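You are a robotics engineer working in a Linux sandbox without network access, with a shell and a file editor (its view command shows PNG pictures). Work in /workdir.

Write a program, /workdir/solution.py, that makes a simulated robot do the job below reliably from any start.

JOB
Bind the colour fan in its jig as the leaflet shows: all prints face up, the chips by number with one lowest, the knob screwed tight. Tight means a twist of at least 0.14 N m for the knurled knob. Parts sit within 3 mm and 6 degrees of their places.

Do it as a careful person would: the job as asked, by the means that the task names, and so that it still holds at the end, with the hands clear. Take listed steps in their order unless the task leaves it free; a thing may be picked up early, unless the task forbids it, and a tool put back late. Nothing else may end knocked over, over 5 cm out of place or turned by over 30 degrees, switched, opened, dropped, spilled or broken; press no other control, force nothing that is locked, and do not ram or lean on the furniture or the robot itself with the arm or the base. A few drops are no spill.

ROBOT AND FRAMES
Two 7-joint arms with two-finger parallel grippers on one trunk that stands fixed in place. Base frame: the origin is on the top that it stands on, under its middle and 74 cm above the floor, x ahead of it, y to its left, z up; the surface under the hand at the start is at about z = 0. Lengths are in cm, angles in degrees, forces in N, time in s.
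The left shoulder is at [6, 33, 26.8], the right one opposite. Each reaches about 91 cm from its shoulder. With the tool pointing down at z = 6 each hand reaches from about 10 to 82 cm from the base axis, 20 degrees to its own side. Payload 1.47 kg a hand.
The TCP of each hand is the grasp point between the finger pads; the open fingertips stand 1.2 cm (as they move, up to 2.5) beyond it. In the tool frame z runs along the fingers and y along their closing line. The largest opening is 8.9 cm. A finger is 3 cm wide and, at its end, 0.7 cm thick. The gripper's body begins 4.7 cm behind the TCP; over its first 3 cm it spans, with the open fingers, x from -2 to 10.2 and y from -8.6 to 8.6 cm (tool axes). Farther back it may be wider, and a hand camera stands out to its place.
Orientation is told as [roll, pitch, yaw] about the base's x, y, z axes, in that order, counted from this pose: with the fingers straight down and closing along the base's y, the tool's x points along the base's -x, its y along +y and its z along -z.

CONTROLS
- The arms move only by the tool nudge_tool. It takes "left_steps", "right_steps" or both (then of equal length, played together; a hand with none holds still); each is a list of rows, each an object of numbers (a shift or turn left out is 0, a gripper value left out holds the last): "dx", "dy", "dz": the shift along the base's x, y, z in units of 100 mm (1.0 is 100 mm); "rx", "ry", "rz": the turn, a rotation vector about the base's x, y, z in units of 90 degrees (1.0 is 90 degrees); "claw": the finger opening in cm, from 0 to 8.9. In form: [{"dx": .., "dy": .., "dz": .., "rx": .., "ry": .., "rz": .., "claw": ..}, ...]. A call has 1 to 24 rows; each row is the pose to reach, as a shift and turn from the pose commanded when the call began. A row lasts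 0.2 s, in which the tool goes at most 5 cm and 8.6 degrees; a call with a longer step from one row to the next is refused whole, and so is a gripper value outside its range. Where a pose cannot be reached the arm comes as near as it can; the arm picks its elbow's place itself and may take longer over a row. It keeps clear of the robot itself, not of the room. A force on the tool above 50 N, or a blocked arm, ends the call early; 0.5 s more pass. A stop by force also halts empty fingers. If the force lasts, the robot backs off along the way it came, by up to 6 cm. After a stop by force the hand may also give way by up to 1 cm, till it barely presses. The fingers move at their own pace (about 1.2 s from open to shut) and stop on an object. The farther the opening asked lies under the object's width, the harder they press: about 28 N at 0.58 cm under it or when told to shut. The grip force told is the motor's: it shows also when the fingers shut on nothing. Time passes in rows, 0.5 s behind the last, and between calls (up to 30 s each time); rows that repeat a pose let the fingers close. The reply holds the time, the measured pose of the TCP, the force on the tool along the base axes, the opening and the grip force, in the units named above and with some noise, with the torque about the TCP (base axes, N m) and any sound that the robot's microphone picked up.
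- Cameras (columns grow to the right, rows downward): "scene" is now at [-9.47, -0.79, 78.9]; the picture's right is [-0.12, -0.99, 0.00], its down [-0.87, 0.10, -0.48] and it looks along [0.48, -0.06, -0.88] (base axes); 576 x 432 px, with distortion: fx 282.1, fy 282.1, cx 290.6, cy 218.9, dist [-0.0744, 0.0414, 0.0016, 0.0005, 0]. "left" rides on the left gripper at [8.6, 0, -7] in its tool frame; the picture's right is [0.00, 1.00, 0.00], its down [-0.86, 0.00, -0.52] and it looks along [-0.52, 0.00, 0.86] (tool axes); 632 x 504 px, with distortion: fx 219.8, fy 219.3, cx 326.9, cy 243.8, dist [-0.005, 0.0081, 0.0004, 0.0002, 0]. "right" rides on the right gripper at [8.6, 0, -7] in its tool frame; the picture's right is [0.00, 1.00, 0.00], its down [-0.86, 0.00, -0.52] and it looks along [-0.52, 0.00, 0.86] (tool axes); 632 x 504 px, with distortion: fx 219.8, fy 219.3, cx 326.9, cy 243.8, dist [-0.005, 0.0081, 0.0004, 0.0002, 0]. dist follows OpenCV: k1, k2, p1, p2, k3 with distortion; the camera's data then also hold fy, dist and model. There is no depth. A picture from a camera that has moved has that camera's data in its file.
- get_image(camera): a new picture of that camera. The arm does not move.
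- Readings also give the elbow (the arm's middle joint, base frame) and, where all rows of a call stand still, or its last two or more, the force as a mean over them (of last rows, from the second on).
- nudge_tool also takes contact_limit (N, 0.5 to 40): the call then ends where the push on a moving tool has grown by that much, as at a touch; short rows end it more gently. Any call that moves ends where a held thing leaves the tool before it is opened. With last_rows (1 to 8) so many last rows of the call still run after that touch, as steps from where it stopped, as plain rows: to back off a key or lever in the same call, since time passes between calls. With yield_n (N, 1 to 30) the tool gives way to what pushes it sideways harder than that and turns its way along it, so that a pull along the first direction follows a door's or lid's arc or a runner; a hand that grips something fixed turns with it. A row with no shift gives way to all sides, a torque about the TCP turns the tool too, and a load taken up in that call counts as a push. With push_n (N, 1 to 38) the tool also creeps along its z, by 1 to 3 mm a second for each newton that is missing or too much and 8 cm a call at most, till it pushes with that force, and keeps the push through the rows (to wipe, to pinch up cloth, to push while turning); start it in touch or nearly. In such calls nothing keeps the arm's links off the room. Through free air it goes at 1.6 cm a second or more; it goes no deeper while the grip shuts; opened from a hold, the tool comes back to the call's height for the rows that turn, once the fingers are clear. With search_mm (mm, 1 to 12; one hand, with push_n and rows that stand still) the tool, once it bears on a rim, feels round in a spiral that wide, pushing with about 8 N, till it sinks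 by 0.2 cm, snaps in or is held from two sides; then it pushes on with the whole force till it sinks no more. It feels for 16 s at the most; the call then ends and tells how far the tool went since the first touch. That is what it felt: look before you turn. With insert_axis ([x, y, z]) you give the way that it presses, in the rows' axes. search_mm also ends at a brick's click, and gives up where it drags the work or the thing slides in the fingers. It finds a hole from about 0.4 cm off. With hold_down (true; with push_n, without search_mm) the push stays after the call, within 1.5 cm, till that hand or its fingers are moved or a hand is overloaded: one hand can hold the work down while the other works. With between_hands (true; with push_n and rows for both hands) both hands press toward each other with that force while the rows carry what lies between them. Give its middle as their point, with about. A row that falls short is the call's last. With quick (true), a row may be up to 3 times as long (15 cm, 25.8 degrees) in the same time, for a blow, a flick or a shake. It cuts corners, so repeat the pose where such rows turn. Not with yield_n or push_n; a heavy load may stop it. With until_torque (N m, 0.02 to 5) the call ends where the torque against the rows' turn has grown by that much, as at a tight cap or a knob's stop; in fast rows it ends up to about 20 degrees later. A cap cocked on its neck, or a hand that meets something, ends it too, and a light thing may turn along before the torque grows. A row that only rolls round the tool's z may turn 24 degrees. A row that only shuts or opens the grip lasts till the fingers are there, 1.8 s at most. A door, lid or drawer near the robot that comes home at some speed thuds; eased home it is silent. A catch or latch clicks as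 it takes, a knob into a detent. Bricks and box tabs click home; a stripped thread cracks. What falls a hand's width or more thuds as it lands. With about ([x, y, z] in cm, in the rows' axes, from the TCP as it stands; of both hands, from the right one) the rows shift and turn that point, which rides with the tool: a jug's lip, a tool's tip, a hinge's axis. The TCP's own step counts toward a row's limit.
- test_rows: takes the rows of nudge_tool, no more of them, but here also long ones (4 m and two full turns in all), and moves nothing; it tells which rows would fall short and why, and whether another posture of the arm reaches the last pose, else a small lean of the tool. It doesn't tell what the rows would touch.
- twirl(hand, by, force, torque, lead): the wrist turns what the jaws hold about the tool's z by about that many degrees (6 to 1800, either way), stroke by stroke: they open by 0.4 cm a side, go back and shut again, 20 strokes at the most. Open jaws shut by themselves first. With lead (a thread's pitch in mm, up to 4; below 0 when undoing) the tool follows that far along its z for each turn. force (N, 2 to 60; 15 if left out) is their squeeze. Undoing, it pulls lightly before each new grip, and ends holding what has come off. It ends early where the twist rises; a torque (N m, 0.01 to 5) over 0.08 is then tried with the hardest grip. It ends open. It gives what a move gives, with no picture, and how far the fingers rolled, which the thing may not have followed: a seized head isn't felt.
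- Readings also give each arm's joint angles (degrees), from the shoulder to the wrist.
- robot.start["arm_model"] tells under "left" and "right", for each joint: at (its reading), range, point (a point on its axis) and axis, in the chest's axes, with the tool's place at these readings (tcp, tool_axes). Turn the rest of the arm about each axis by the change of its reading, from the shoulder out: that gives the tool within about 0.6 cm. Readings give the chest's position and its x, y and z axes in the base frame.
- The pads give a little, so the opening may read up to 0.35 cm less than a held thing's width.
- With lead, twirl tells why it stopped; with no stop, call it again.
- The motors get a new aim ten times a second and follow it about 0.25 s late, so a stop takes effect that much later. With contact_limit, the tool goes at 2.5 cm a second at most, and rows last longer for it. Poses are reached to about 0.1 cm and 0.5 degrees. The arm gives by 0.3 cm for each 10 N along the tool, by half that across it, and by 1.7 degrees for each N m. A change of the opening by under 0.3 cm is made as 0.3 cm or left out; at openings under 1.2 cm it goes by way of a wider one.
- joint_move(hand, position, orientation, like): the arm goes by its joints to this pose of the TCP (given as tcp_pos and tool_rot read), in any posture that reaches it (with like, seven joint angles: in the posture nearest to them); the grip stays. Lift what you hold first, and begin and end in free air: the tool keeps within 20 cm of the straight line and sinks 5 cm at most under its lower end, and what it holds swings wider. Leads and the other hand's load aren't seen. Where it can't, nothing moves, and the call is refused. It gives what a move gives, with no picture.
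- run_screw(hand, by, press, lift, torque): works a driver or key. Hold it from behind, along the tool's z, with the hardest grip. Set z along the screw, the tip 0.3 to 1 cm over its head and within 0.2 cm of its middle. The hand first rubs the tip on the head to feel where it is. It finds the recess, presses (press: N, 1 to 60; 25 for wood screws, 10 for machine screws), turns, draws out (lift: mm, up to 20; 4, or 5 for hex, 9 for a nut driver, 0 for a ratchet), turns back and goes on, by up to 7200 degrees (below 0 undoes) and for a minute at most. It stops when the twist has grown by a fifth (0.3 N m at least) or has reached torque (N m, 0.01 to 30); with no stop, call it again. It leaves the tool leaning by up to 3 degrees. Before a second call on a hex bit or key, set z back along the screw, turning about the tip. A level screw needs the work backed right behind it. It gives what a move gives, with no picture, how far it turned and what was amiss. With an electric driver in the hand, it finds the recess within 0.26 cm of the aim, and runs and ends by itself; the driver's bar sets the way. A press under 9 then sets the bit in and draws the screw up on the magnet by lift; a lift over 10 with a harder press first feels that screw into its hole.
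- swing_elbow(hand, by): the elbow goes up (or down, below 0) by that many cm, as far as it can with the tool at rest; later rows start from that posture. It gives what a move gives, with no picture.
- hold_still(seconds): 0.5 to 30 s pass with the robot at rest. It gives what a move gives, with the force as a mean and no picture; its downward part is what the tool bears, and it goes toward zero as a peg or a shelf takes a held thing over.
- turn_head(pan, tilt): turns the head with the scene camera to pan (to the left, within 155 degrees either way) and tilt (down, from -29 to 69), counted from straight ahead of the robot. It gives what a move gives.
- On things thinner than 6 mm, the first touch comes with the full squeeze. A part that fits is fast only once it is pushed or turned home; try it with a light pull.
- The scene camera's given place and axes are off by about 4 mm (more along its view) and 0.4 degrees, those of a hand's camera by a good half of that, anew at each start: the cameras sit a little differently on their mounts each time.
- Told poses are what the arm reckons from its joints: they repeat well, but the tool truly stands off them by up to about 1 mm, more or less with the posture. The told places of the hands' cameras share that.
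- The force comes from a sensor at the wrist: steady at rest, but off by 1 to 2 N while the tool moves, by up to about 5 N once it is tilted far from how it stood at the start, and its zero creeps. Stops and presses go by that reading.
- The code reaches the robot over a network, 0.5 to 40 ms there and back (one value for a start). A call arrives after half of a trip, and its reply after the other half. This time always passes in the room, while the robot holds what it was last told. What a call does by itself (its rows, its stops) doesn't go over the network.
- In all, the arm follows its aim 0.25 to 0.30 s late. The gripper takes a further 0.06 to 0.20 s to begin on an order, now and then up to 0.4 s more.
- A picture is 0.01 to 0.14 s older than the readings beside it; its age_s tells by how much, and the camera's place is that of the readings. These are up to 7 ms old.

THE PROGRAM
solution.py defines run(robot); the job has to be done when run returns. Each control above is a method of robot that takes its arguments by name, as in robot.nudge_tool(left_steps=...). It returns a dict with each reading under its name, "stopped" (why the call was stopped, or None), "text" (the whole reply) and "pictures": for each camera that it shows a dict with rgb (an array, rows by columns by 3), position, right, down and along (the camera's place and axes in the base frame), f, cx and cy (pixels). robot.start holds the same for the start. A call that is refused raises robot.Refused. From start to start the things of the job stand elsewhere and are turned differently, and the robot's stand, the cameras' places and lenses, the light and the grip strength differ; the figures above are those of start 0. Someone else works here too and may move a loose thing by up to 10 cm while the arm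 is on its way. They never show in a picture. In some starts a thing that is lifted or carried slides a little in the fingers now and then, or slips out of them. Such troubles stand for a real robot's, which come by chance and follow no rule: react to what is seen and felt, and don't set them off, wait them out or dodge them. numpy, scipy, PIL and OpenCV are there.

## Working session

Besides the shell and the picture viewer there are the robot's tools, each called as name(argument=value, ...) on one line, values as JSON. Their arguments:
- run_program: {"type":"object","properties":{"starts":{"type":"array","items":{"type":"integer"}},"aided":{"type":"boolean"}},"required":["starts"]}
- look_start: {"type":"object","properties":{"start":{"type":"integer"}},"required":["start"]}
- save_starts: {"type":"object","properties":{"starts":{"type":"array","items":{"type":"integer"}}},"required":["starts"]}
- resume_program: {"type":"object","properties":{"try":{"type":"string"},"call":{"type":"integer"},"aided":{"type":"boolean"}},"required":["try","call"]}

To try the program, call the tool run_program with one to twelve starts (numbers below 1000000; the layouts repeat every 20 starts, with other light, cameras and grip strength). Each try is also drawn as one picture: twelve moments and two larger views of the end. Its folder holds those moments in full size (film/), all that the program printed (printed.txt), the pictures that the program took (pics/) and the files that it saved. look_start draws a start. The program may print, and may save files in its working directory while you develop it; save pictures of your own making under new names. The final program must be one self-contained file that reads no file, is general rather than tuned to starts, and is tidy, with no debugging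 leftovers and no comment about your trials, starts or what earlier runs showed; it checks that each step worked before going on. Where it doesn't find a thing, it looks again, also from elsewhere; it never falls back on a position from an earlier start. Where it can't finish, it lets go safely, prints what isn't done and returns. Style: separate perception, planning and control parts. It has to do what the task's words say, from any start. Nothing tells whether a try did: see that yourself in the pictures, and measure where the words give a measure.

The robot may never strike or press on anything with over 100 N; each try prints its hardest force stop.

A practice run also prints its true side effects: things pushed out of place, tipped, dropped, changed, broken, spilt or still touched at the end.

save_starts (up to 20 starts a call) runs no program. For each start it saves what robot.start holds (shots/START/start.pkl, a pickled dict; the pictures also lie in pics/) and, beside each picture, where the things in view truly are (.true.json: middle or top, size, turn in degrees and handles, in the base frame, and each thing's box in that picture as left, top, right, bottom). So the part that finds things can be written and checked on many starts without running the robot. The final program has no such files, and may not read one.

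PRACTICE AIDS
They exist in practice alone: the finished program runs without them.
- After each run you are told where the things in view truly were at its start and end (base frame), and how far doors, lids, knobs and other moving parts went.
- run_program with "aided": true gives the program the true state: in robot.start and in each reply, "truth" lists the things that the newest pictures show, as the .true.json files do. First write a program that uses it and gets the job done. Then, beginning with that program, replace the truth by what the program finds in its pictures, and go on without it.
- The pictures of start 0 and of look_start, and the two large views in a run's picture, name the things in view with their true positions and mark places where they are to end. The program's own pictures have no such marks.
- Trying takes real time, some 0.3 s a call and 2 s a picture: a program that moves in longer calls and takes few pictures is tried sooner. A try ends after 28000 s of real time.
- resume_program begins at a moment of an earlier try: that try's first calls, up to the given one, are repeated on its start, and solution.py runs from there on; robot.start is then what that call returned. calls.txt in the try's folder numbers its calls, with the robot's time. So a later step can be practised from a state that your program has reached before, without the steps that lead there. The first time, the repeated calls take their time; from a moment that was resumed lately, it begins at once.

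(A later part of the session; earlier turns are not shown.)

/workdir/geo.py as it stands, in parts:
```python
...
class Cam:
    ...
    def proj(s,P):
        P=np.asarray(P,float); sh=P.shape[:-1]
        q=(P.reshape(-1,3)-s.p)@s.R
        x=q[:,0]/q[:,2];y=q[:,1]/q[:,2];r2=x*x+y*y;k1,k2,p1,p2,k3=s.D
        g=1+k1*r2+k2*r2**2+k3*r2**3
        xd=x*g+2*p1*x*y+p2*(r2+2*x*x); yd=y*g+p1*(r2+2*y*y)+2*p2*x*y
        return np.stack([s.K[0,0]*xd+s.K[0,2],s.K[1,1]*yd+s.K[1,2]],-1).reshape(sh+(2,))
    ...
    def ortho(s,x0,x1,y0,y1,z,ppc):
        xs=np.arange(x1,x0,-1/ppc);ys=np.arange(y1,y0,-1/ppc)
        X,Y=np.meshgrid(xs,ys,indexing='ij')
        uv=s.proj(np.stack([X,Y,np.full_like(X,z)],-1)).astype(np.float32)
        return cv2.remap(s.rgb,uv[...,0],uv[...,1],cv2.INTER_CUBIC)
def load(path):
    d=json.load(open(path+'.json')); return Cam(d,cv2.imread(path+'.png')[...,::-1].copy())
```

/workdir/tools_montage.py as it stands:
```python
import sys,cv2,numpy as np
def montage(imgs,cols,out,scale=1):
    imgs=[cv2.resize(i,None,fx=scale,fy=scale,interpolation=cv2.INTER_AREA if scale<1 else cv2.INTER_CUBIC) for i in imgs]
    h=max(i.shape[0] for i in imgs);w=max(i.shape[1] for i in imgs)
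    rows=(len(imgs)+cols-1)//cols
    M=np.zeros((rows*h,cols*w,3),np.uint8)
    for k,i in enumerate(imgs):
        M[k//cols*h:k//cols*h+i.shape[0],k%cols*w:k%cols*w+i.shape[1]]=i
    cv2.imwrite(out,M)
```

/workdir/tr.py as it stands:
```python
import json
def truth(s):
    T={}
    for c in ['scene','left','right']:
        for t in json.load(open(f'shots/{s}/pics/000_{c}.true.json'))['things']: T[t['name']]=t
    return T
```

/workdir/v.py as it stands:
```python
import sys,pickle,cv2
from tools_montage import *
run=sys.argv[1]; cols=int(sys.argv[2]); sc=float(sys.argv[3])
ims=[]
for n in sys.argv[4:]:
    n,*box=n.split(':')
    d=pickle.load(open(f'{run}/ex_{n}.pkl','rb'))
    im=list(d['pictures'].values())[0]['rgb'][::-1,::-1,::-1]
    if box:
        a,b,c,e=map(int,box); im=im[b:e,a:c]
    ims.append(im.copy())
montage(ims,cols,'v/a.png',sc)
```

View /workdir/v/a.png

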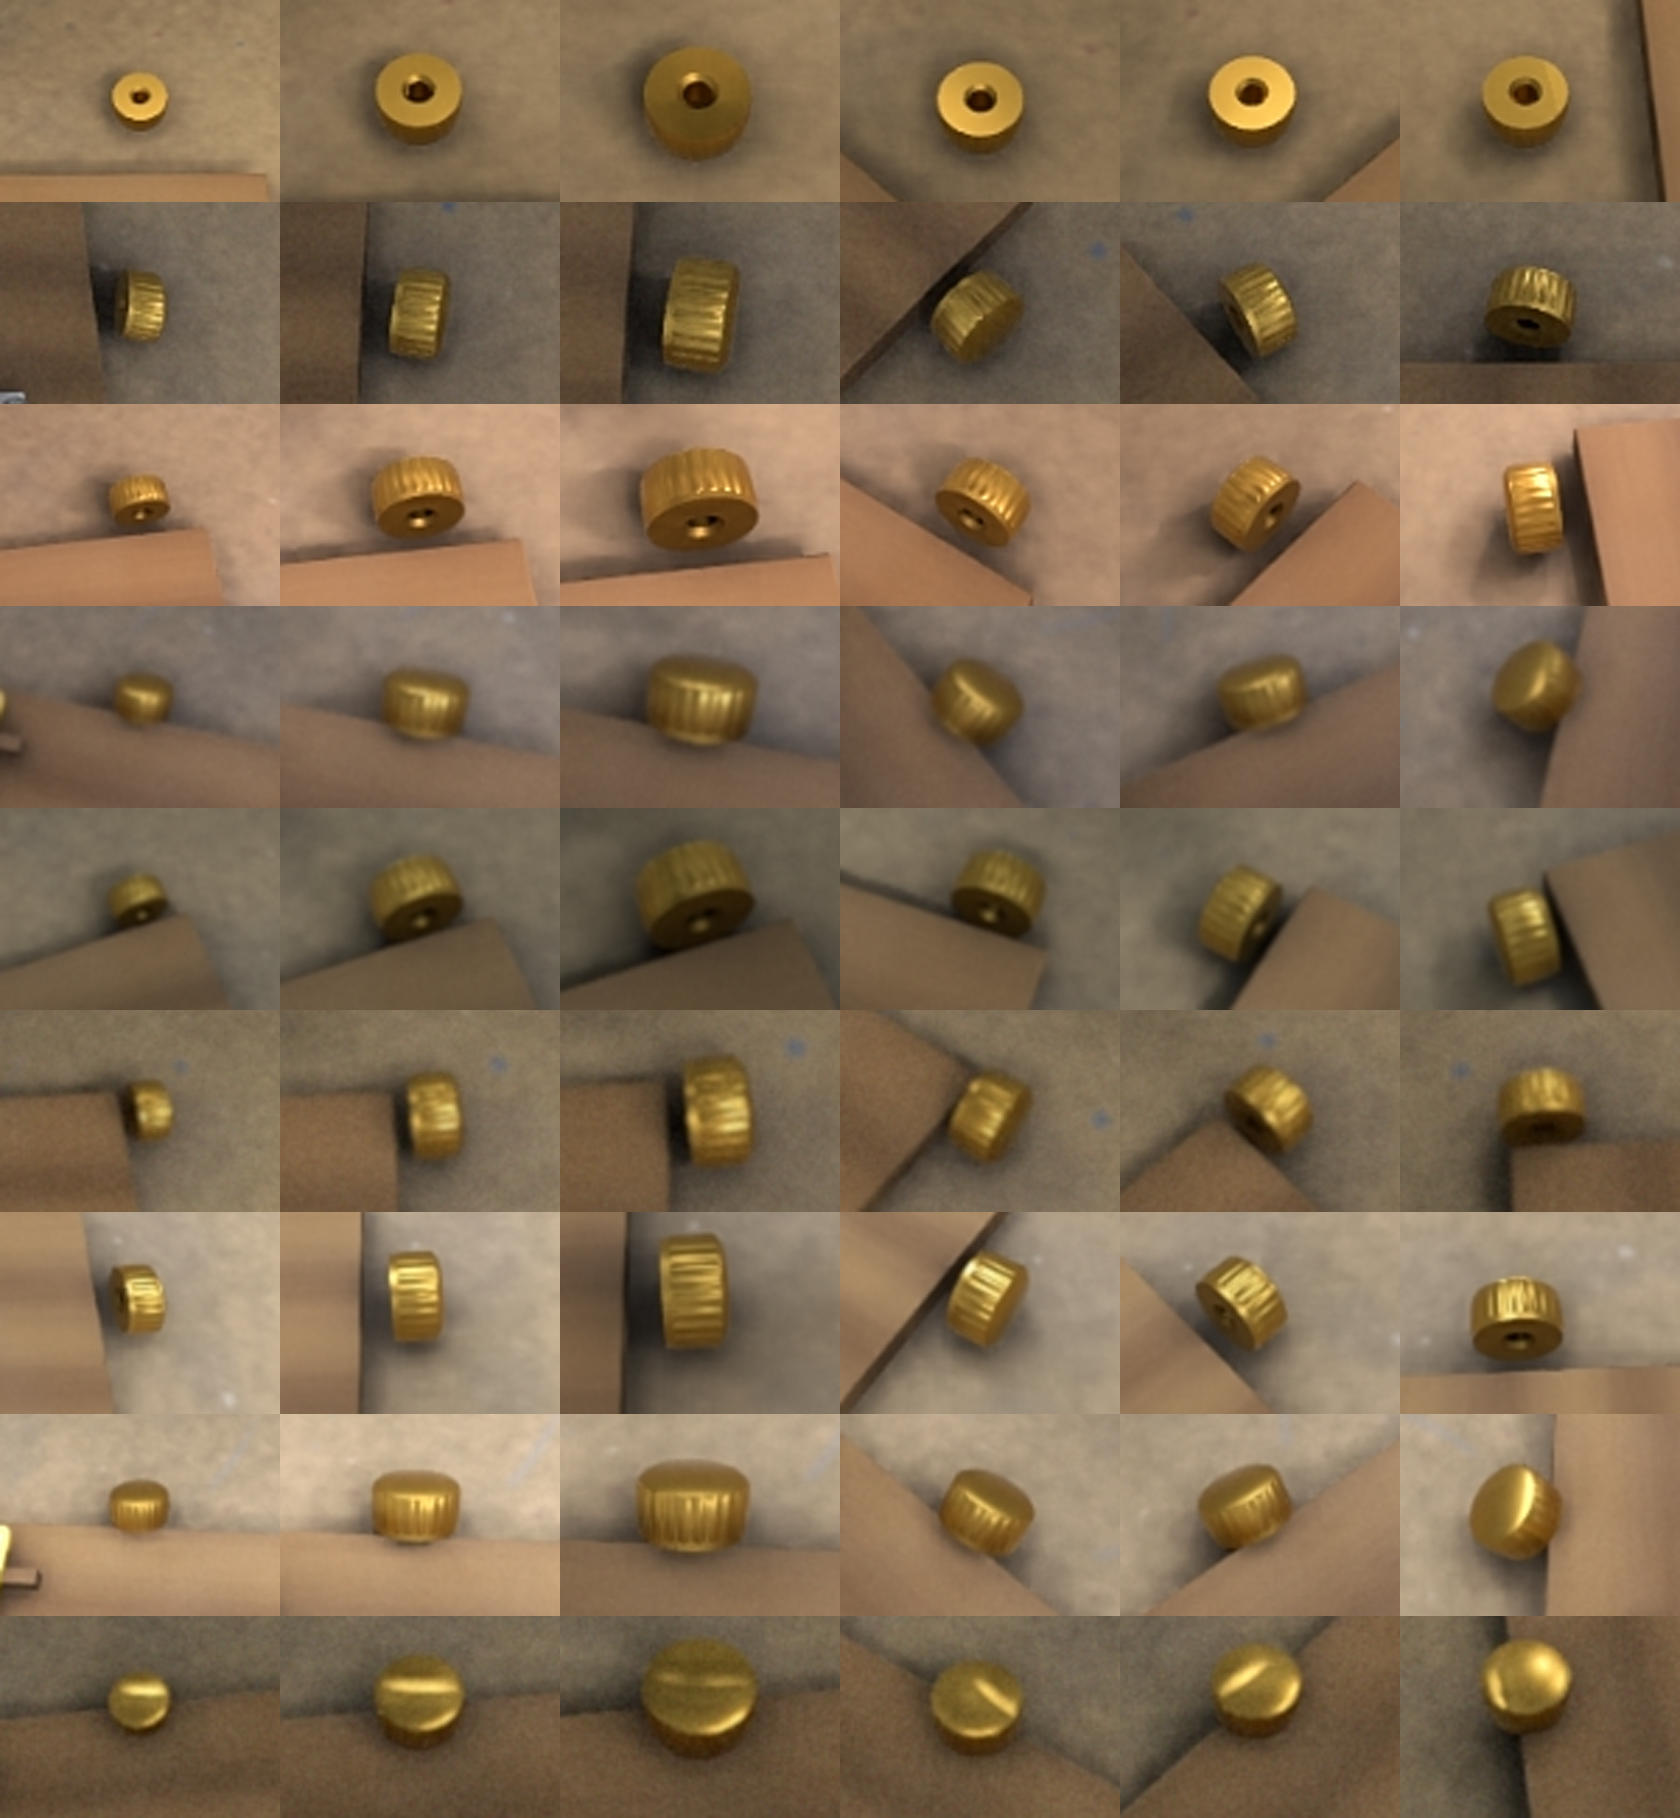

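```bash
cd /workdir
cat > zoom.py <<'E'
from geo import *; from tools_montage import *
def ex(run,n):
    d=pickle.load(open(f'runs/{run}/ex_{n}.pkl','rb')); return Cam(list(d['pictures'].values())[0])
def og(c,x0,x1,y0,y1,z,ppc,step=1):
    im=c.ortho(x0,x1,y0,y1,z,ppc)[...,::-1].copy()
    for x in np.arange(np.ceil(x0),x1,step):
        r=int(round((x1-x)*ppc)); cv2.line(im,(0,r),(12,r),(0,255,0),1); cv2.putText(im,f'{x:g}',(14,r+4),0,0.4,(0,255,0),1)
    for y in np.arange(np.ceil(y0),y1,step):
        r=int(round((y1-y)*ppc)); cv2.line(im,(r,0),(r,12),(0,255,0),1); cv2.putText(im,f'{y:g}',(r-10,24),0,0.4,(0,255,0),1)
    return im
E
python3 -c "
from zoom import *
def crop(c,P,w,h):
    u,v=c.proj(np.array(P,float)).round().astype(int); print(u,v); return c.rgb[v-h:v+h,u-w:u+w][::-1,::-1,::-1].copy()
R='004_start0'
ims=[crop(ex(R,'j0'),[29,-6.6,1.5],50,40),crop(ex(R,'j5'),[29,-6.6,1.5],50,40),crop(ex(R,'j5'),[37.5,-6.6,3],50,75),crop(ex(R,'j0'),[37.5,-6.6,3],60,50),crop(ex(R,'p0'),[40.9,-38.5,3.9],40,40),crop(ex(R,'p1'),[40.9,-38.5,3.9],40,40),crop(ex(R,'p2'),[40.9,-38.5,3.9],40,40),crop(ex('003_start0','leaf0'),[40.9,-38.5,3.9],40,40)]
montage([i for i in ims if i.size],4,'v/a.png',4)
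"
```

```text
297 172
401 182
241 201
304 309
286 217
314 93
378 169
20 97
```

View /workdir/v/a.png

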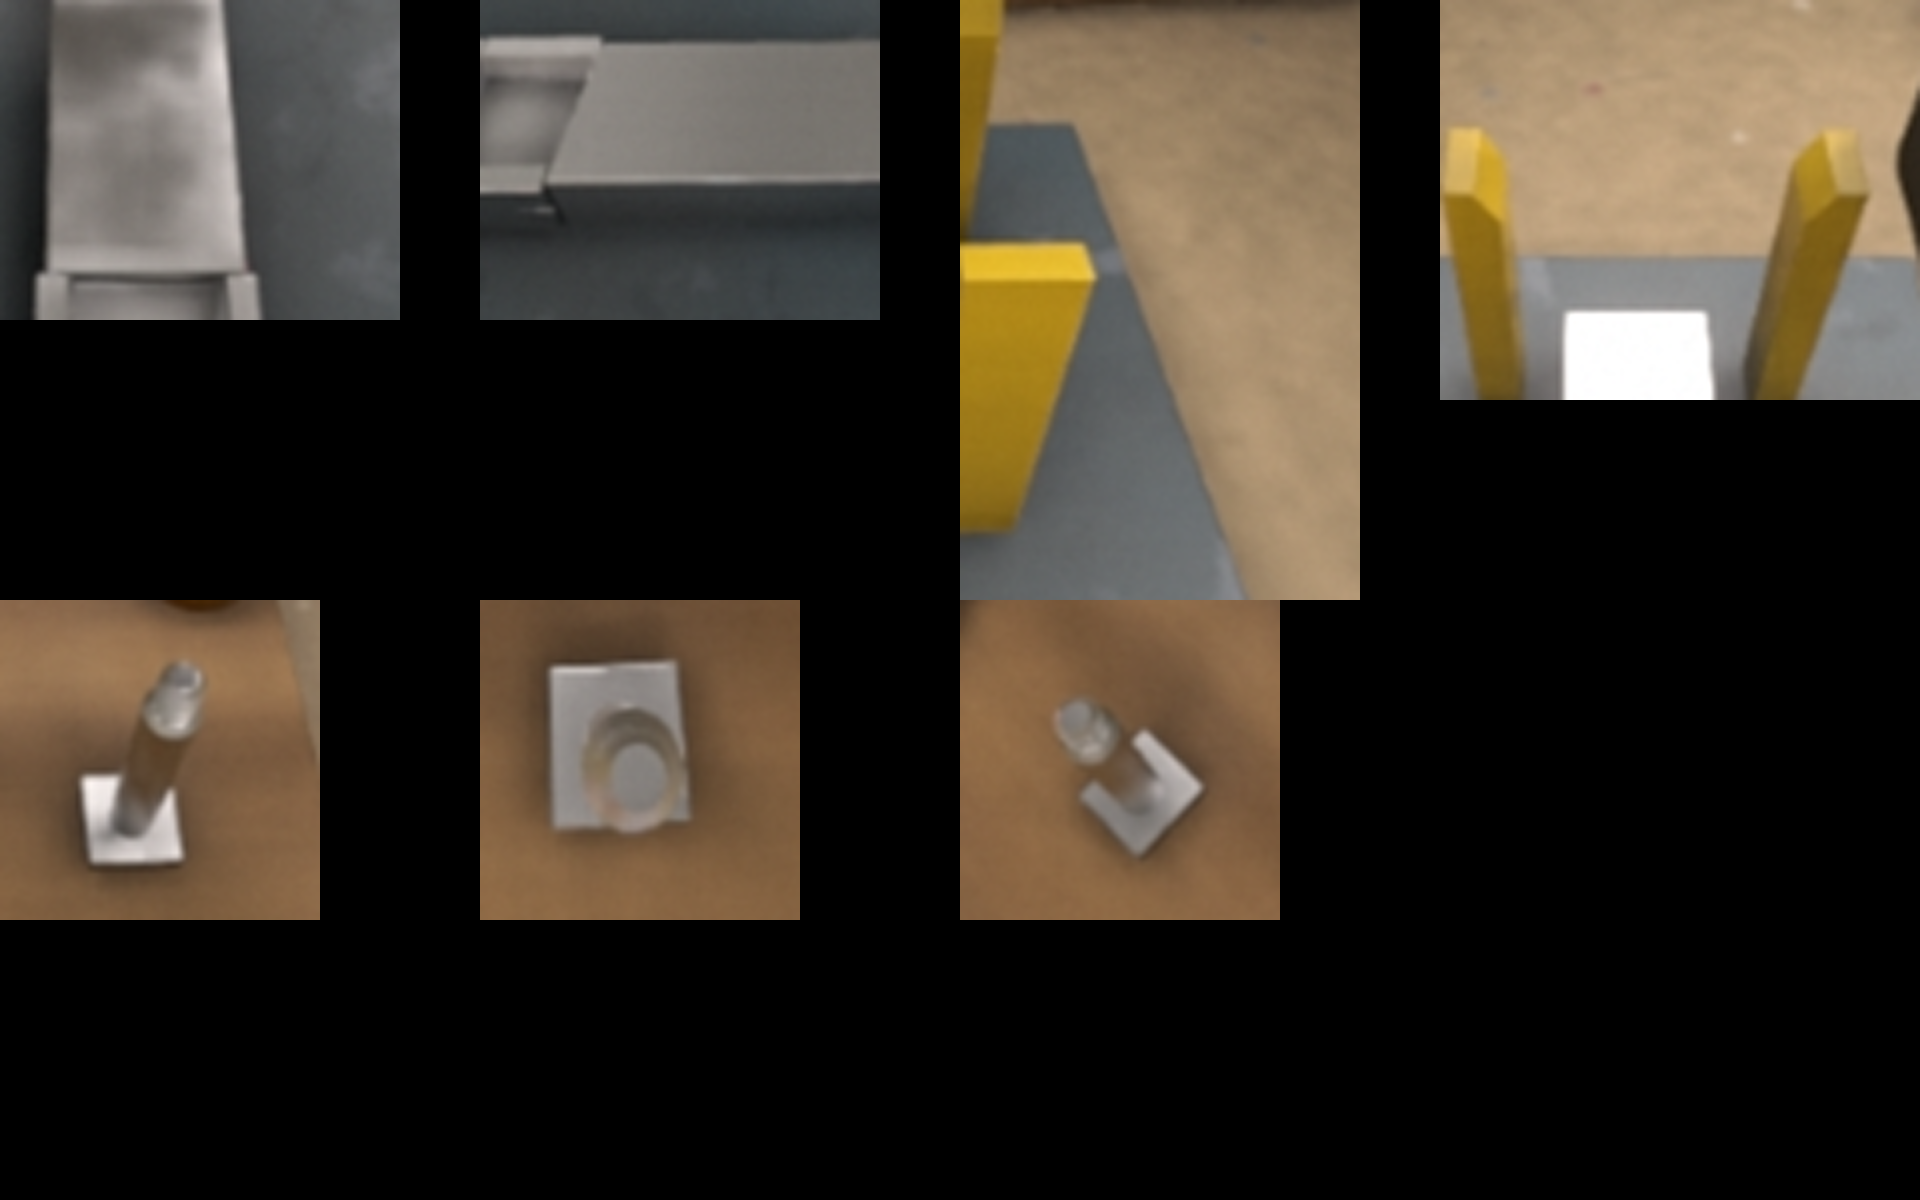

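```bash
cd /workdir; cat > kin.py <<'E'
import numpy as np,pickle
from scipy.spatial.transform import Rotation as Rot
from scipy.optimize import minimize, least_squares
R0=np.diag([-1.,1.,-1.])
def rpy(r): return Rot.from_euler('xyz',r,degrees=True).as_matrix()@R0
class Arm:
    def __init__(s,m):
        s.at=np.array(m['at']); s.pt=np.array(m['point'])+[0,0,26.8]; s.ax=np.array(m['axis']); s.ax/=np.linalg.norm(s.ax,axis=1)[:,None]
        s.tcp=np.array(m['tcp'])+[0,0,26.8]; s.R=np.array(m['tool_axes']).T; s.rng=np.array(m['range'])
    def fk(s,q):
        R=np.eye(3);t=np.zeros(3);P=[];A=[]
        for i in range(7):
            P.append(R@s.pt[i]+t);A.append(R@s.ax[i])
            Ri=Rot.from_rotvec(s.ax[i]*np.radians(q[i]-s.at[i])).as_matrix()
            t=t+R@(s.pt[i]-Ri@s.pt[i]); R=R@Ri
        return R@s.tcp+t,R@s.R,np.array(P),np.array(A)
    def err(s,q,p,R):
        a,b,_,_=s.fk(q); return np.r_[a-p,Rot.from_matrix(b@R.T).as_rotvec()*30]
    def reach_y(s,q):
        _,_,P,A=s.fk(q)
        def cap(p,a,L,r): return p[1]+max(0,L*a[1])+r*np.sqrt(1-a[1]**2)
        return max(cap(P[3],A[3],14.3,4.2),cap(P[1],A[1],14.3,4.5),P[6][1]+6)
E
python3 -c "
from kin import *; from tr import *; from geo import *
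d=pickle.load(open('shots/0/start.pkl','rb')); L=Arm(d['arm_model']['left'])
print(L.reach_y([31.7,-36,-3.9,137.4,-2.2,78.5,-151]), L.fk([31.7,-36,-3.9,137.4,-2.2,78.5,-151])[0])
for s in range(20):
    T=truth(s); d=pickle.load(open(f'shots/{s}/start.pkl','rb'))
    out=[]
    for n in ['teal chip','silver chip','orange chip','back cover','purple chip']:
      o=[]
      for z in [4,14]:
        t=T[n]; p=np.array(t['centre'][:2]+[z]); R=rpy([0,0,t['yaw']+90])
        r=minimize(L.reach_y,d['left_joint angles'],method='SLSQP',bounds=[(a+3,b-3) for a,b in L.rng],constraints={'type':'eq','fun':lambda q:L.err(q,p,R)})
        o.append('%.0f%s'%(r.fun,'' if np.abs(L.err(r.x,p,R)).max()<.05 else '!'))
      out.append('/'.join(o))
    print(s,'start env %.0f'%L.reach_y(d['left_joint angles']),T['teal chip']['centre'][:2],T['teal chip']['yaw']+90,out,np.round(r.x))
from tools_montage import *
ims=[]
for s in range(20):
    c=load(f'shots/{s}/pics/000_scene' if s not in (5,12,7,13,8,19,3) else f'shots/{s}/pics/000_left'); im=c.ortho(10,90,-20,90,0,3.4)[...,::-1].copy()
    for y in range(-10,90,10): cv2.line(im,(int((90-y)*3.4),0),(int((90-y)*3.4),400),(0,255,0) if y==50 else (0,120,0),1)
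    cv2.putText(im,str(s),(5,25),0,0.8,(0,255,255),2); ims.append(im)
montage(ims,5,'v/a.png')
"
```

```text
54.693168172091234 [32.62604244 19.64078659 29.69406675]
0 start env 47 [26.0, 27.7] 3.0 ['63/48', '47/47', '47/47', '47/47', '42/47'] [   0.  -14.   18.  146.    6.   47. -164.]
1 start env 58 [24.0, 41.4] -2.0 ['66!/58', '64!/55', '64!/51', '57/59', '52/54'] [  26.  -25.  -28.  154.  -15.   49. -172.]
2 start env 49 [20.4, 29.3] -3.0 ['64!/68', '64!/49', '57/47', '48/50', '48/47'] [   0.  -28.   22.  157.   13.   50. -172.]
3 start env 60 [24.5, 36.6] 4.0 ['63!/52', '63/49', '59/47', '52/53', '64/48'] [   5.  -20.   -1.  152.   -0.   47. -172.]
4 start env 50 [22.4, 27.4] 0.0 ['65!/50', '65/47', '47/47', '47/48', '47/47'] [   0.  -22.   22.  152.   11.   48. -167.]
5 start env 50 [23.7, 32.3] 9.0 ['64!/47', '66/47', '48/47', '48/48', '48/47'] [   0.  -20.    9.  152.    4.   47. -165.]
6 start env 57 [22.2, 34.8] -1.0 ['64!/54', '64!/51', '69/61', '52/53', '48/49'] [   8.  -25.    2.  157.    1.   49. -172.]
7 start env 54 [26.9, 36.7] 8.0 ['55/50', '54/47', '47/47', '52/52', '48/47'] [   0.  -14.    2.  147.    1.   47. -171.]
8 start env 52 [22.2, 30.6] 7.0 ['64!/58', '64/47', '48/47', '47/47', '48/47'] [   0.  -23.   13.  154.    7.   48. -165.]
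9 start env 49 [27.0, 28.9] 1.0 ['58/49', '47/47', '47/47', '48/48', '43/47'] [   0.  -13.   17.  146.    5.   47. -166.]
10 start env 51 [21.6, 34.8] -3.0 ['68!/65', '67!/65', '64!/48', '52/54', '48/50'] [  11.  -27.   -0.  158.   -0.   49. -172.]
11 start env 60 [25.1, 36.3] 2.0 ['67!/53', '66!/49', '56/47', '53/54', '48/49'] [   9.  -19.   -4.  151.   -2.   47. -172.]
12 start env 48 [23.8, 29.8] -9.0 ['64!/66', '64/52', '48/66', '50/52', '47/48'] [  10.  -20.   12.  153.    6.   48. -172.]
13 start env 47 [25.3, 40.8] 3.0 ['47/47', '44/40', '47/43', '48/48', '41/41'] [-76. -49.  68. 147.  50.  67. 140.]
14 start env 56 [23.9, 41.6] -12.0 ['55/63', '64!/60', '64!/66', '59/62', '54/58'] [  38.  -32.  -37.  156.  -23.   52. -172.]
15 start env 57 [21.3, 31.5] 0.0 ['64!/65', '64!/49', '60/47', '49/51', '47/47'] [   0.  -26.   16.  157.    9.   49. -172.]
16 start env 50 [20.0, 31.0] 4.0 ['70!/67', '66!/47', '60/47', '48/49', '47/47'] [   0.  -29.   15.  158.   10.   50. -169.]
17 start env 53 [23.0, 30.7] 5.0 ['64!/48', '69/47', '48/47', '48/48', '48/47'] [   0.  -21.   14.  153.    7.   48. -167.]
18 start env 56 [22.5, 45.9] -11.0 ['52/52', '48!/45', '46!/44', '49/49', '43/43'] [-70. -55.  60. 155.  49.  70. 122.]
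19 start env 50 [23.0, 33.8] 3.0 ['64!/65', '68!/48', '59/47', '50/51', '48/47'] [   0.  -23.    9.  154.    5.   48. -172.]
```

View /workdir/v/a.png

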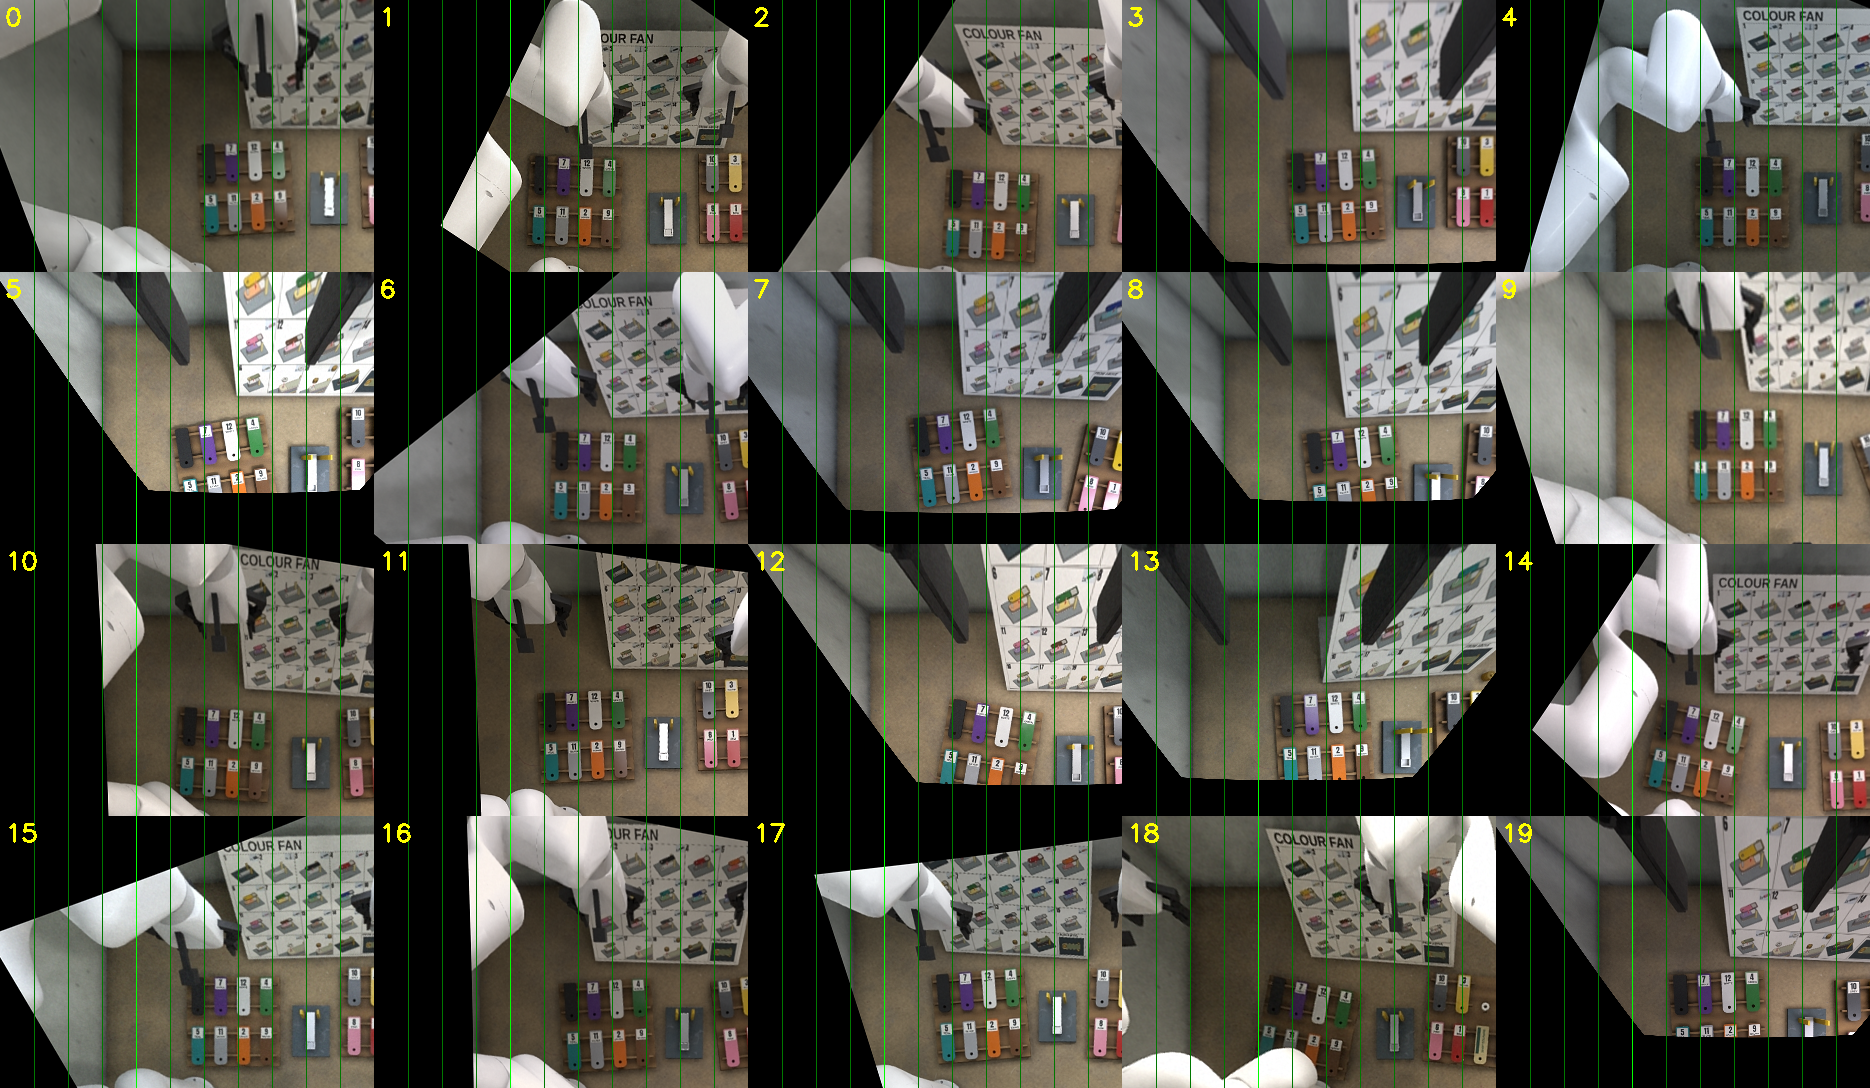

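```bash
cd /workdir; cat >> zoom.py <<'E'
def tri(obs):
    A=np.zeros((3,3));b=np.zeros(3)
    for c,uv in obs:
        d=c.ray([uv])[0]; M=np.eye(3)-np.outer(d,d); A+=M; b+=M@c.p
    P=np.linalg.solve(A,b); return P.round(2),[float(np.linalg.norm(c.proj(P)-uv).round(1)) for c,uv in obs]
E
python3 -c "
from zoom import *
R='004_start0'
f=lambda x,y:(631-x%632,503-y%504)
m0,m1,m2=ex(R,'m0'),ex(R,'m1'),ex(R,'m2')
print(tri([(m1,f(659,655)),(m2,f(131,657))]),tri([(m1,f(714,975)),(m2,f(163,975))]),tri([(m1,f(1190,658)),(m0,f(1722,655))]))
j0,j2,j3,j4,j5=[ex(R,f'j{i}') for i in (0,2,3,4,5)]
print('plate NL',tri([(j0,f(194,471)),(j3,f(163,775)),(j4,f(820,722)),(j5,f(1444,764))]))
print('plate NR',tri([(j0,f(454,471)),(j3,f(204,934)),(j4,f(778,856)),(j5,f(1327,941))]))
print('plate FL',tri([(j0,f(244,210)),(j4,f(997,722)),(j5,f(1633,764))]))
print('plate FR',tri([(j0,f(384,210)),(j3,f(416,801)),(j4,f(1021,856)),(j5,f(1694,936))]))
print('bed FL',tri([(j0,f(299,223)),(j3,f(338,740)),(j4,f(976,757))]))
print('pocket NR',tri([(j0,f(353,404)),(j3,f(211,842)),(j4,f(821,786)),(j5,f(1420,837))]))
print('pocket NL',tri([(j0,f(293,404)),(j3,f(198,805)),(j4,f(829,755)),(j5,f(1436,796))]))
print('guide R outer far top',tri([(j0,f(371,178)),(j4,f(990,776)),(j5,f(1638,802))]))
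print('guide R outer near top',tri([(j0,f(375,194)),(j4,f(965,776)),(j5,f(1604,802))]))
"
cat > explib.py <<'E'
import numpy as np, pickle
from scipy.spatial.transform import Rotation as Rot
R0=np.diag([-1.,1.,-1.])
def rpy(r): return Rot.from_euler('xyz',r,degrees=True).as_matrix()@R0
class Ex:
    def __init__(s,robot):
        s.r=robot; s.last=robot.start; s.n=0; s.f=open('log.txt','w')
        s.cmd={h:s.pose(h) for h in ('left','right')}
    def log(s,*a): print(*a,file=s.f,flush=True)
    def pose(s,h): return np.array(s.last[h+'_tcp_pos']),rpy(s.last[h+'_tool_rot'])
    def go(s,h,p,rot,claw=None,step=3.5,hold=0,**kw):
        p=np.array(p,float); R=rpy(rot)
        for _ in range(4):
            p0,Ra=s.cmd[h]
            d=p-p0; rv=Rot.from_matrix(R@Ra.T).as_rotvec(degrees=True)
            n=max(1,int(np.ceil(max(np.linalg.norm(d)/step,np.linalg.norm(rv)/8))))
            m=min(n+hold,24); rows=[]
            for k in range(1,m+1):
                f=min(1,k/n)
                row=dict(dx=d[0]*f/10,dy=d[1]*f/10,dz=d[2]*f/10,rx=rv[0]*f/90,ry=rv[1]*f/90,rz=rv[2]*f/90)
                if claw is not None: row['claw']=claw
                rows.append({a:float(b) for a,b in row.items()})
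            s.last=s.r.nudge_tool(**{h+'_steps':rows},**kw)
            s.cmd[h]=(p0+d*f,Rot.from_rotvec(rv*f,degrees=True).as_matrix()@Ra)
            if s.last['stopped'] or np.linalg.norm(s.cmd[h][0]-s.pose(h)[0])>0.5 or Rot.from_matrix(s.cmd[h][1]@s.pose(h)[1].T).magnitude()>0.03:
                s.cmd[h]=s.pose(h); s.log('SHORT',s.last['text'].split('chest axes')[-1][40:]); break
            if m>=n: break
        s.log('go',h,p.round(2),np.round(rot,1),'err',(s.pose(h)[0]-p).round(2),s.last[h+'_tool_rot'],'F',s.last[h+'_force'],'gap',s.last[h+'_finger_gap'],s.last[h+'_finger_force'],'q',s.last[h+'_joint angles'],s.last[h+'_elbow'],s.last['clock'])
        return s.last
    def pic(s,c,name):
        r=s.r.get_image(camera=c)
        d={k:v for k,v in r.items()}; d['last']={k:v for k,v in s.last.items() if k!='pictures'}
        pickle.dump(d,open(f'ex_{name}.pkl','wb'))
        return r
E
cat explib.py > solution.py; cat >> solution.py <<'E'
def run(robot):
    e=Ex(robot)
    T={t['name']:t for t in robot.start['truth']}
    for h in ('left','right'):
        p=e.pose(h)[0]; q7=e.last[h+'_joint angles'][6]
        sg=(1 if h=='left' else -1)*(1 if q7<0 else -1)
        e.go(h,p,[0,0,sg*90]); e.go(h,p,[0,0,180])
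        e.go(h,[32,26 if h=='left' else -26,18],[0,0,180])
    jig=(np.array(T['brown chip']['centre'])+T['green chip']['centre']+np.array(T['pink chip']['centre'])+T['grey chip']['centre'])/4
    for h,names in (('left',['teal chip','back cover','brown chip']),('right',['blue chip','grey chip','title cover','binding post'])):
        park=e.cmd[h][0]
        e.pic(h,h+'_park')
        for n in names:
            c=T[n]['centre']; yaw=T[n]['yaw']+270 if n!='binding post' else 180
            e.go(h,[c[0]-1,c[1],11],[0,0,yaw],claw=5.5,hold=3); e.pic(h,h+'_'+n.split()[0])
            if n in('teal chip','blue chip'):
                e.go(h,[c[0]-1,c[1],5.2],[0,0,yaw]); e.pic(h,h+'_low_'+n.split()[0]); e.go(h,[c[0]-1,c[1],11],[0,0,yaw])
        for k,(dx,z,yaw) in enumerate([(-3,16,180),(-6,10,180),(-4,11,130),(-4,11,230)]):
            e.go(h,[jig[0]+dx,jig[1],z],[0,0,yaw],claw=8.9,hold=3); e.pic(h,f'{h}_jig{k}')
        e.go(h,park,[0,0,180])
E
```

```text
(array([66.74, 16.86, 26.17]), [0.0, 0.0]) (array([51.57, 16.99,  0.07]), [0.2, 0.2]) (array([ 66.42, -25.2 ,  26.32]), [0.9, 0.8])
plate NL (array([23.39, -0.58,  0.74]), [3.2, 1.0, 3.6, 1.8])
plate NR (array([ 23.4 , -11.38,   0.68]), [2.2, 1.6, 1.5, 1.2])
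plate FL (array([38.46, -0.39,  0.42]), [1.0, 0.9, 0.9])
plate FR (array([ 38.37, -11.42,   0.44]), [2.1, 0.1, 1.7, 1.4])
bed FL (array([36.09, -4.81,  1.54]), [2.3, 0.7, 1.5])
pocket NR (array([25.52, -7.35,  1.76]), [9.2, 4.0, 1.4, 2.3])
pocket NL (array([25.49, -4.85,  1.98]), [11.2, 2.5, 1.6, 4.0])
guide R outer far top (array([35.67, -8.55,  5.67]), [1.7, 2.0, 1.6])
guide R outer near top (array([34.44, -8.56,  5.7 ]), [2.0, 2.2, 2.0])
```

run_program(starts=[0,16,18], aided=true)

```text
start 0: the program ran to its end; ended at 51 s after 46 calls; force stops 0; side effects: none; picture: runs/006_start0/film.png
truly, at the start (base frame, cm): binding post middle [40.9, -38.5, 3.9], turned -88.0 degrees; back cover middle [40.2, 28.4, 2.2], turned -87.0 degrees; red chip middle [28.7, -25.8, 2.1], turned -88.0 degrees; orange chip middle [26.7, 14.5, 2.1], turned -87.0 degrees; yellow chip middle [42.9, -25.2, 2.1], turned -88.0 degrees; green chip middle [41.3, 8.7, 2.1], turned -87.0 degrees; teal chip middle [26.0, 27.7, 2.1], turned -87.0 degrees; blue chip middle [29.2, -39.0, 2.1], turned -88.0 degrees; purple chip middle [40.5, 21.8, 2.1], turned -87.0 degrees; pink chip middle [28.4, -19.2, 2.1], turned -88.0 degrees; brown chip middle [27.1, 7.9, 2.1], turned -87.0 degrees; grey chip middle [42.6, -18.6, 2.1], turned -88.0 degrees; silver chip middle [26.4, 21.1, 2.1], turned -87.0 degrees; white chip middle [40.9, 15.3, 2.1], turned -87.0 degrees; title cover middle [29.0, -32.4, 2.2], turned -88.0 degrees; nylon washer middle [40.2, -32.1, 2.1], turned -88.0 degrees
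truly, at the end (base frame, cm): binding post middle [40.9, -38.5, 3.9], turned -88.0 degrees; back cover middle [40.2, 28.4, 2.2], turned -87.0 degrees; red chip middle [28.7, -25.8, 2.1], turned -88.0 degrees; orange chip middle [26.7, 14.5, 2.1], turned -87.0 degrees; yellow chip middle [42.9, -25.2, 2.1], turned -88.0 degrees; green chip middle [41.3, 8.7, 2.1], turned -87.0 degrees; teal chip middle [26.0, 27.7, 2.1], turned -87.0 degrees; blue chip middle [29.2, -39.0, 2.1], turned -88.0 degrees; purple chip middle [40.5, 21.8, 2.1], turned -87.0 degrees; pink chip middle [28.4, -19.2, 2.1], turned -88.0 degrees; brown chip middle [27.1, 7.9, 2.1], turned -87.0 degrees; grey chip middle [42.6, -18.6, 2.1], turned -88.0 degrees; silver chip middle [26.4, 21.1, 2.1], turned -87.0 degrees; white chip middle [40.9, 15.3, 2.1], turned -87.0 degrees; title cover middle [29.0, -32.4, 2.2], turned -88.0 degrees; nylon washer middle [40.2, -32.1, 2.1], turned -88.0 degrees

start 16: the program ran to its end; ended at 54 s after 46 calls; force stops 0; side effects: pressed on lamp switch with the arm or base; picture: runs/006_start16/film.png
truly, at the start (base frame, cm): binding post middle [33.1, -33.6, 3.9], turned -10.0 degrees; back cover middle [34.2, 31.9, 2.2], turned -86.0 degrees; red chip middle [22.0, -21.2, 2.1], turned -83.0 degrees; orange chip middle [20.9, 17.8, 2.1], turned -86.0 degrees; yellow chip middle [36.1, -19.4, 2.1], turned -83.0 degrees; green chip middle [35.5, 12.2, 2.1], turned -86.0 degrees; teal chip middle [20.0, 31.0, 2.1], turned -86.0 degrees; blue chip middle [23.7, -34.3, 2.1], turned -83.0 degrees; purple chip middle [34.6, 25.4, 2.1], turned -86.0 degrees; pink chip middle [21.2, -14.7, 2.1], turned -83.0 degrees; brown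 chip middle [21.3, 11.2, 2.1], turned -86.0 degrees; grey chip middle [35.3, -12.9, 2.1], turned -83.0 degrees; silver chip middle [20.4, 24.4, 2.1], turned -86.0 degrees; white chip middle [35.0, 18.8, 2.1], turned -86.0 degrees; title cover middle [22.8, -27.8, 2.2], turned -83.0 degrees; nylon washer middle [34.0, -26.6, 2.1], turned -83.0 degrees
truly, at the end (base frame, cm): binding post middle [33.1, -33.6, 3.9], turned -10.0 degrees; back cover middle [34.2, 31.9, 2.2], turned -86.0 degrees; red chip middle [22.0, -21.2, 2.1], turned -83.0 degrees; orange chip middle [20.9, 17.8, 2.1], turned -86.0 degrees; yellow chip middle [36.1, -19.4, 2.1], turned -83.0 degrees; green chip middle [35.5, 12.2, 2.1], turned -86.0 degrees; teal chip middle [20.0, 31.0, 2.1], turned -86.0 degrees; blue chip middle [23.7, -34.3, 2.1], turned -83.0 degrees; purple chip middle [34.6, 25.4, 2.1], turned -86.0 degrees; pink chip middle [21.2, -14.7, 2.1], turned -83.0 degrees; brown chip middle [21.3, 11.2, 2.1], turned -86.0 degrees; grey chip middle [35.3, -12.9, 2.1], turned -83.0 degrees; silver chip middle [20.4, 24.4, 2.1], turned -86.0 degrees; white chip middle [35.0, 18.8, 2.1], turned -86.0 degrees; title cover middle [22.8, -27.8, 2.2], turned -83.0 degrees; nylon washer middle [34.0, -26.6, 2.1], turned -83.0 degrees

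start 18: the program ran to its end; ended at 65 s after 46 calls; force stops 0; side effects: none; picture: runs/006_start18/film.png
truly, at the start (base frame, cm): binding post middle [33.2, -23.9, 3.9], turned -95.0 degrees; back cover middle [36.5, 43.1, 2.2], turned -101.0 degrees; red chip middle [22.8, -9.7, 2.1], turned -95.0 degrees; orange chip middle [19.9, 33.0, 2.1], turned -101.0 degrees; yellow chip middle [36.9, -11.0, 2.1], turned -95.0 degrees; green chip middle [32.6, 23.7, 2.1], turned -101.0 degrees; teal chip middle [22.5, 45.9, 2.1], turned -101.0 degrees; blue chip middle [21.5, -22.8, 2.1], turned -95.0 degrees; purple chip middle [35.2, 36.7, 2.1], turned -101.0 degrees; pink chip middle [23.4, -3.1, 2.1], turned -95.0 degrees; brown chip middle [18.6, 26.5, 2.1], turned -101.0 degrees; grey chip middle [37.5, -4.5, 2.1], turned -95.0 degrees; silver chip middle [21.2, 39.5, 2.1], turned -101.0 degrees; white chip middle [33.9, 30.2, 2.1], turned -101.0 degrees; title cover middle [22.2, -16.3, 2.2], turned -95.0 degrees; nylon washer middle [33.3, -17.5, 2.1], turned -95.0 degrees
truly, at the end (base frame, cm): binding post middle [33.2, -23.9, 3.9], turned -95.0 degrees; back cover middle [36.5, 43.1, 2.2], turned -101.0 degrees; red chip middle [22.8, -9.7, 2.1], turned -95.0 degrees; orange chip middle [19.9, 33.0, 2.1], turned -101.0 degrees; yellow chip middle [36.9, -11.0, 2.1], turned -95.0 degrees; green chip middle [32.6, 23.7, 2.1], turned -101.0 degrees; teal chip middle [22.5, 45.9, 2.1], turned -101.0 degrees; blue chip middle [21.5, -22.8, 2.1], turned -95.0 degrees; purple chip middle [35.2, 36.7, 2.1], turned -101.0 degrees; pink chip middle [23.4, -3.1, 2.1], turned -95.0 degrees; brown chip middle [18.6, 26.5, 2.1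], turned -101.0 degrees; grey chip middle [37.5, -4.5, 2.1], turned -95.0 degrees; silver chip middle [21.2, 39.5, 2.1], turned -101.0 degrees; white chip middle [33.9, 30.2, 2.1], turned -101.0 degrees; title cover middle [22.2, -16.3, 2.2], turned -95.0 degrees; nylon washer middle [33.3, -17.5, 2.1], turned -95.0 degrees
```

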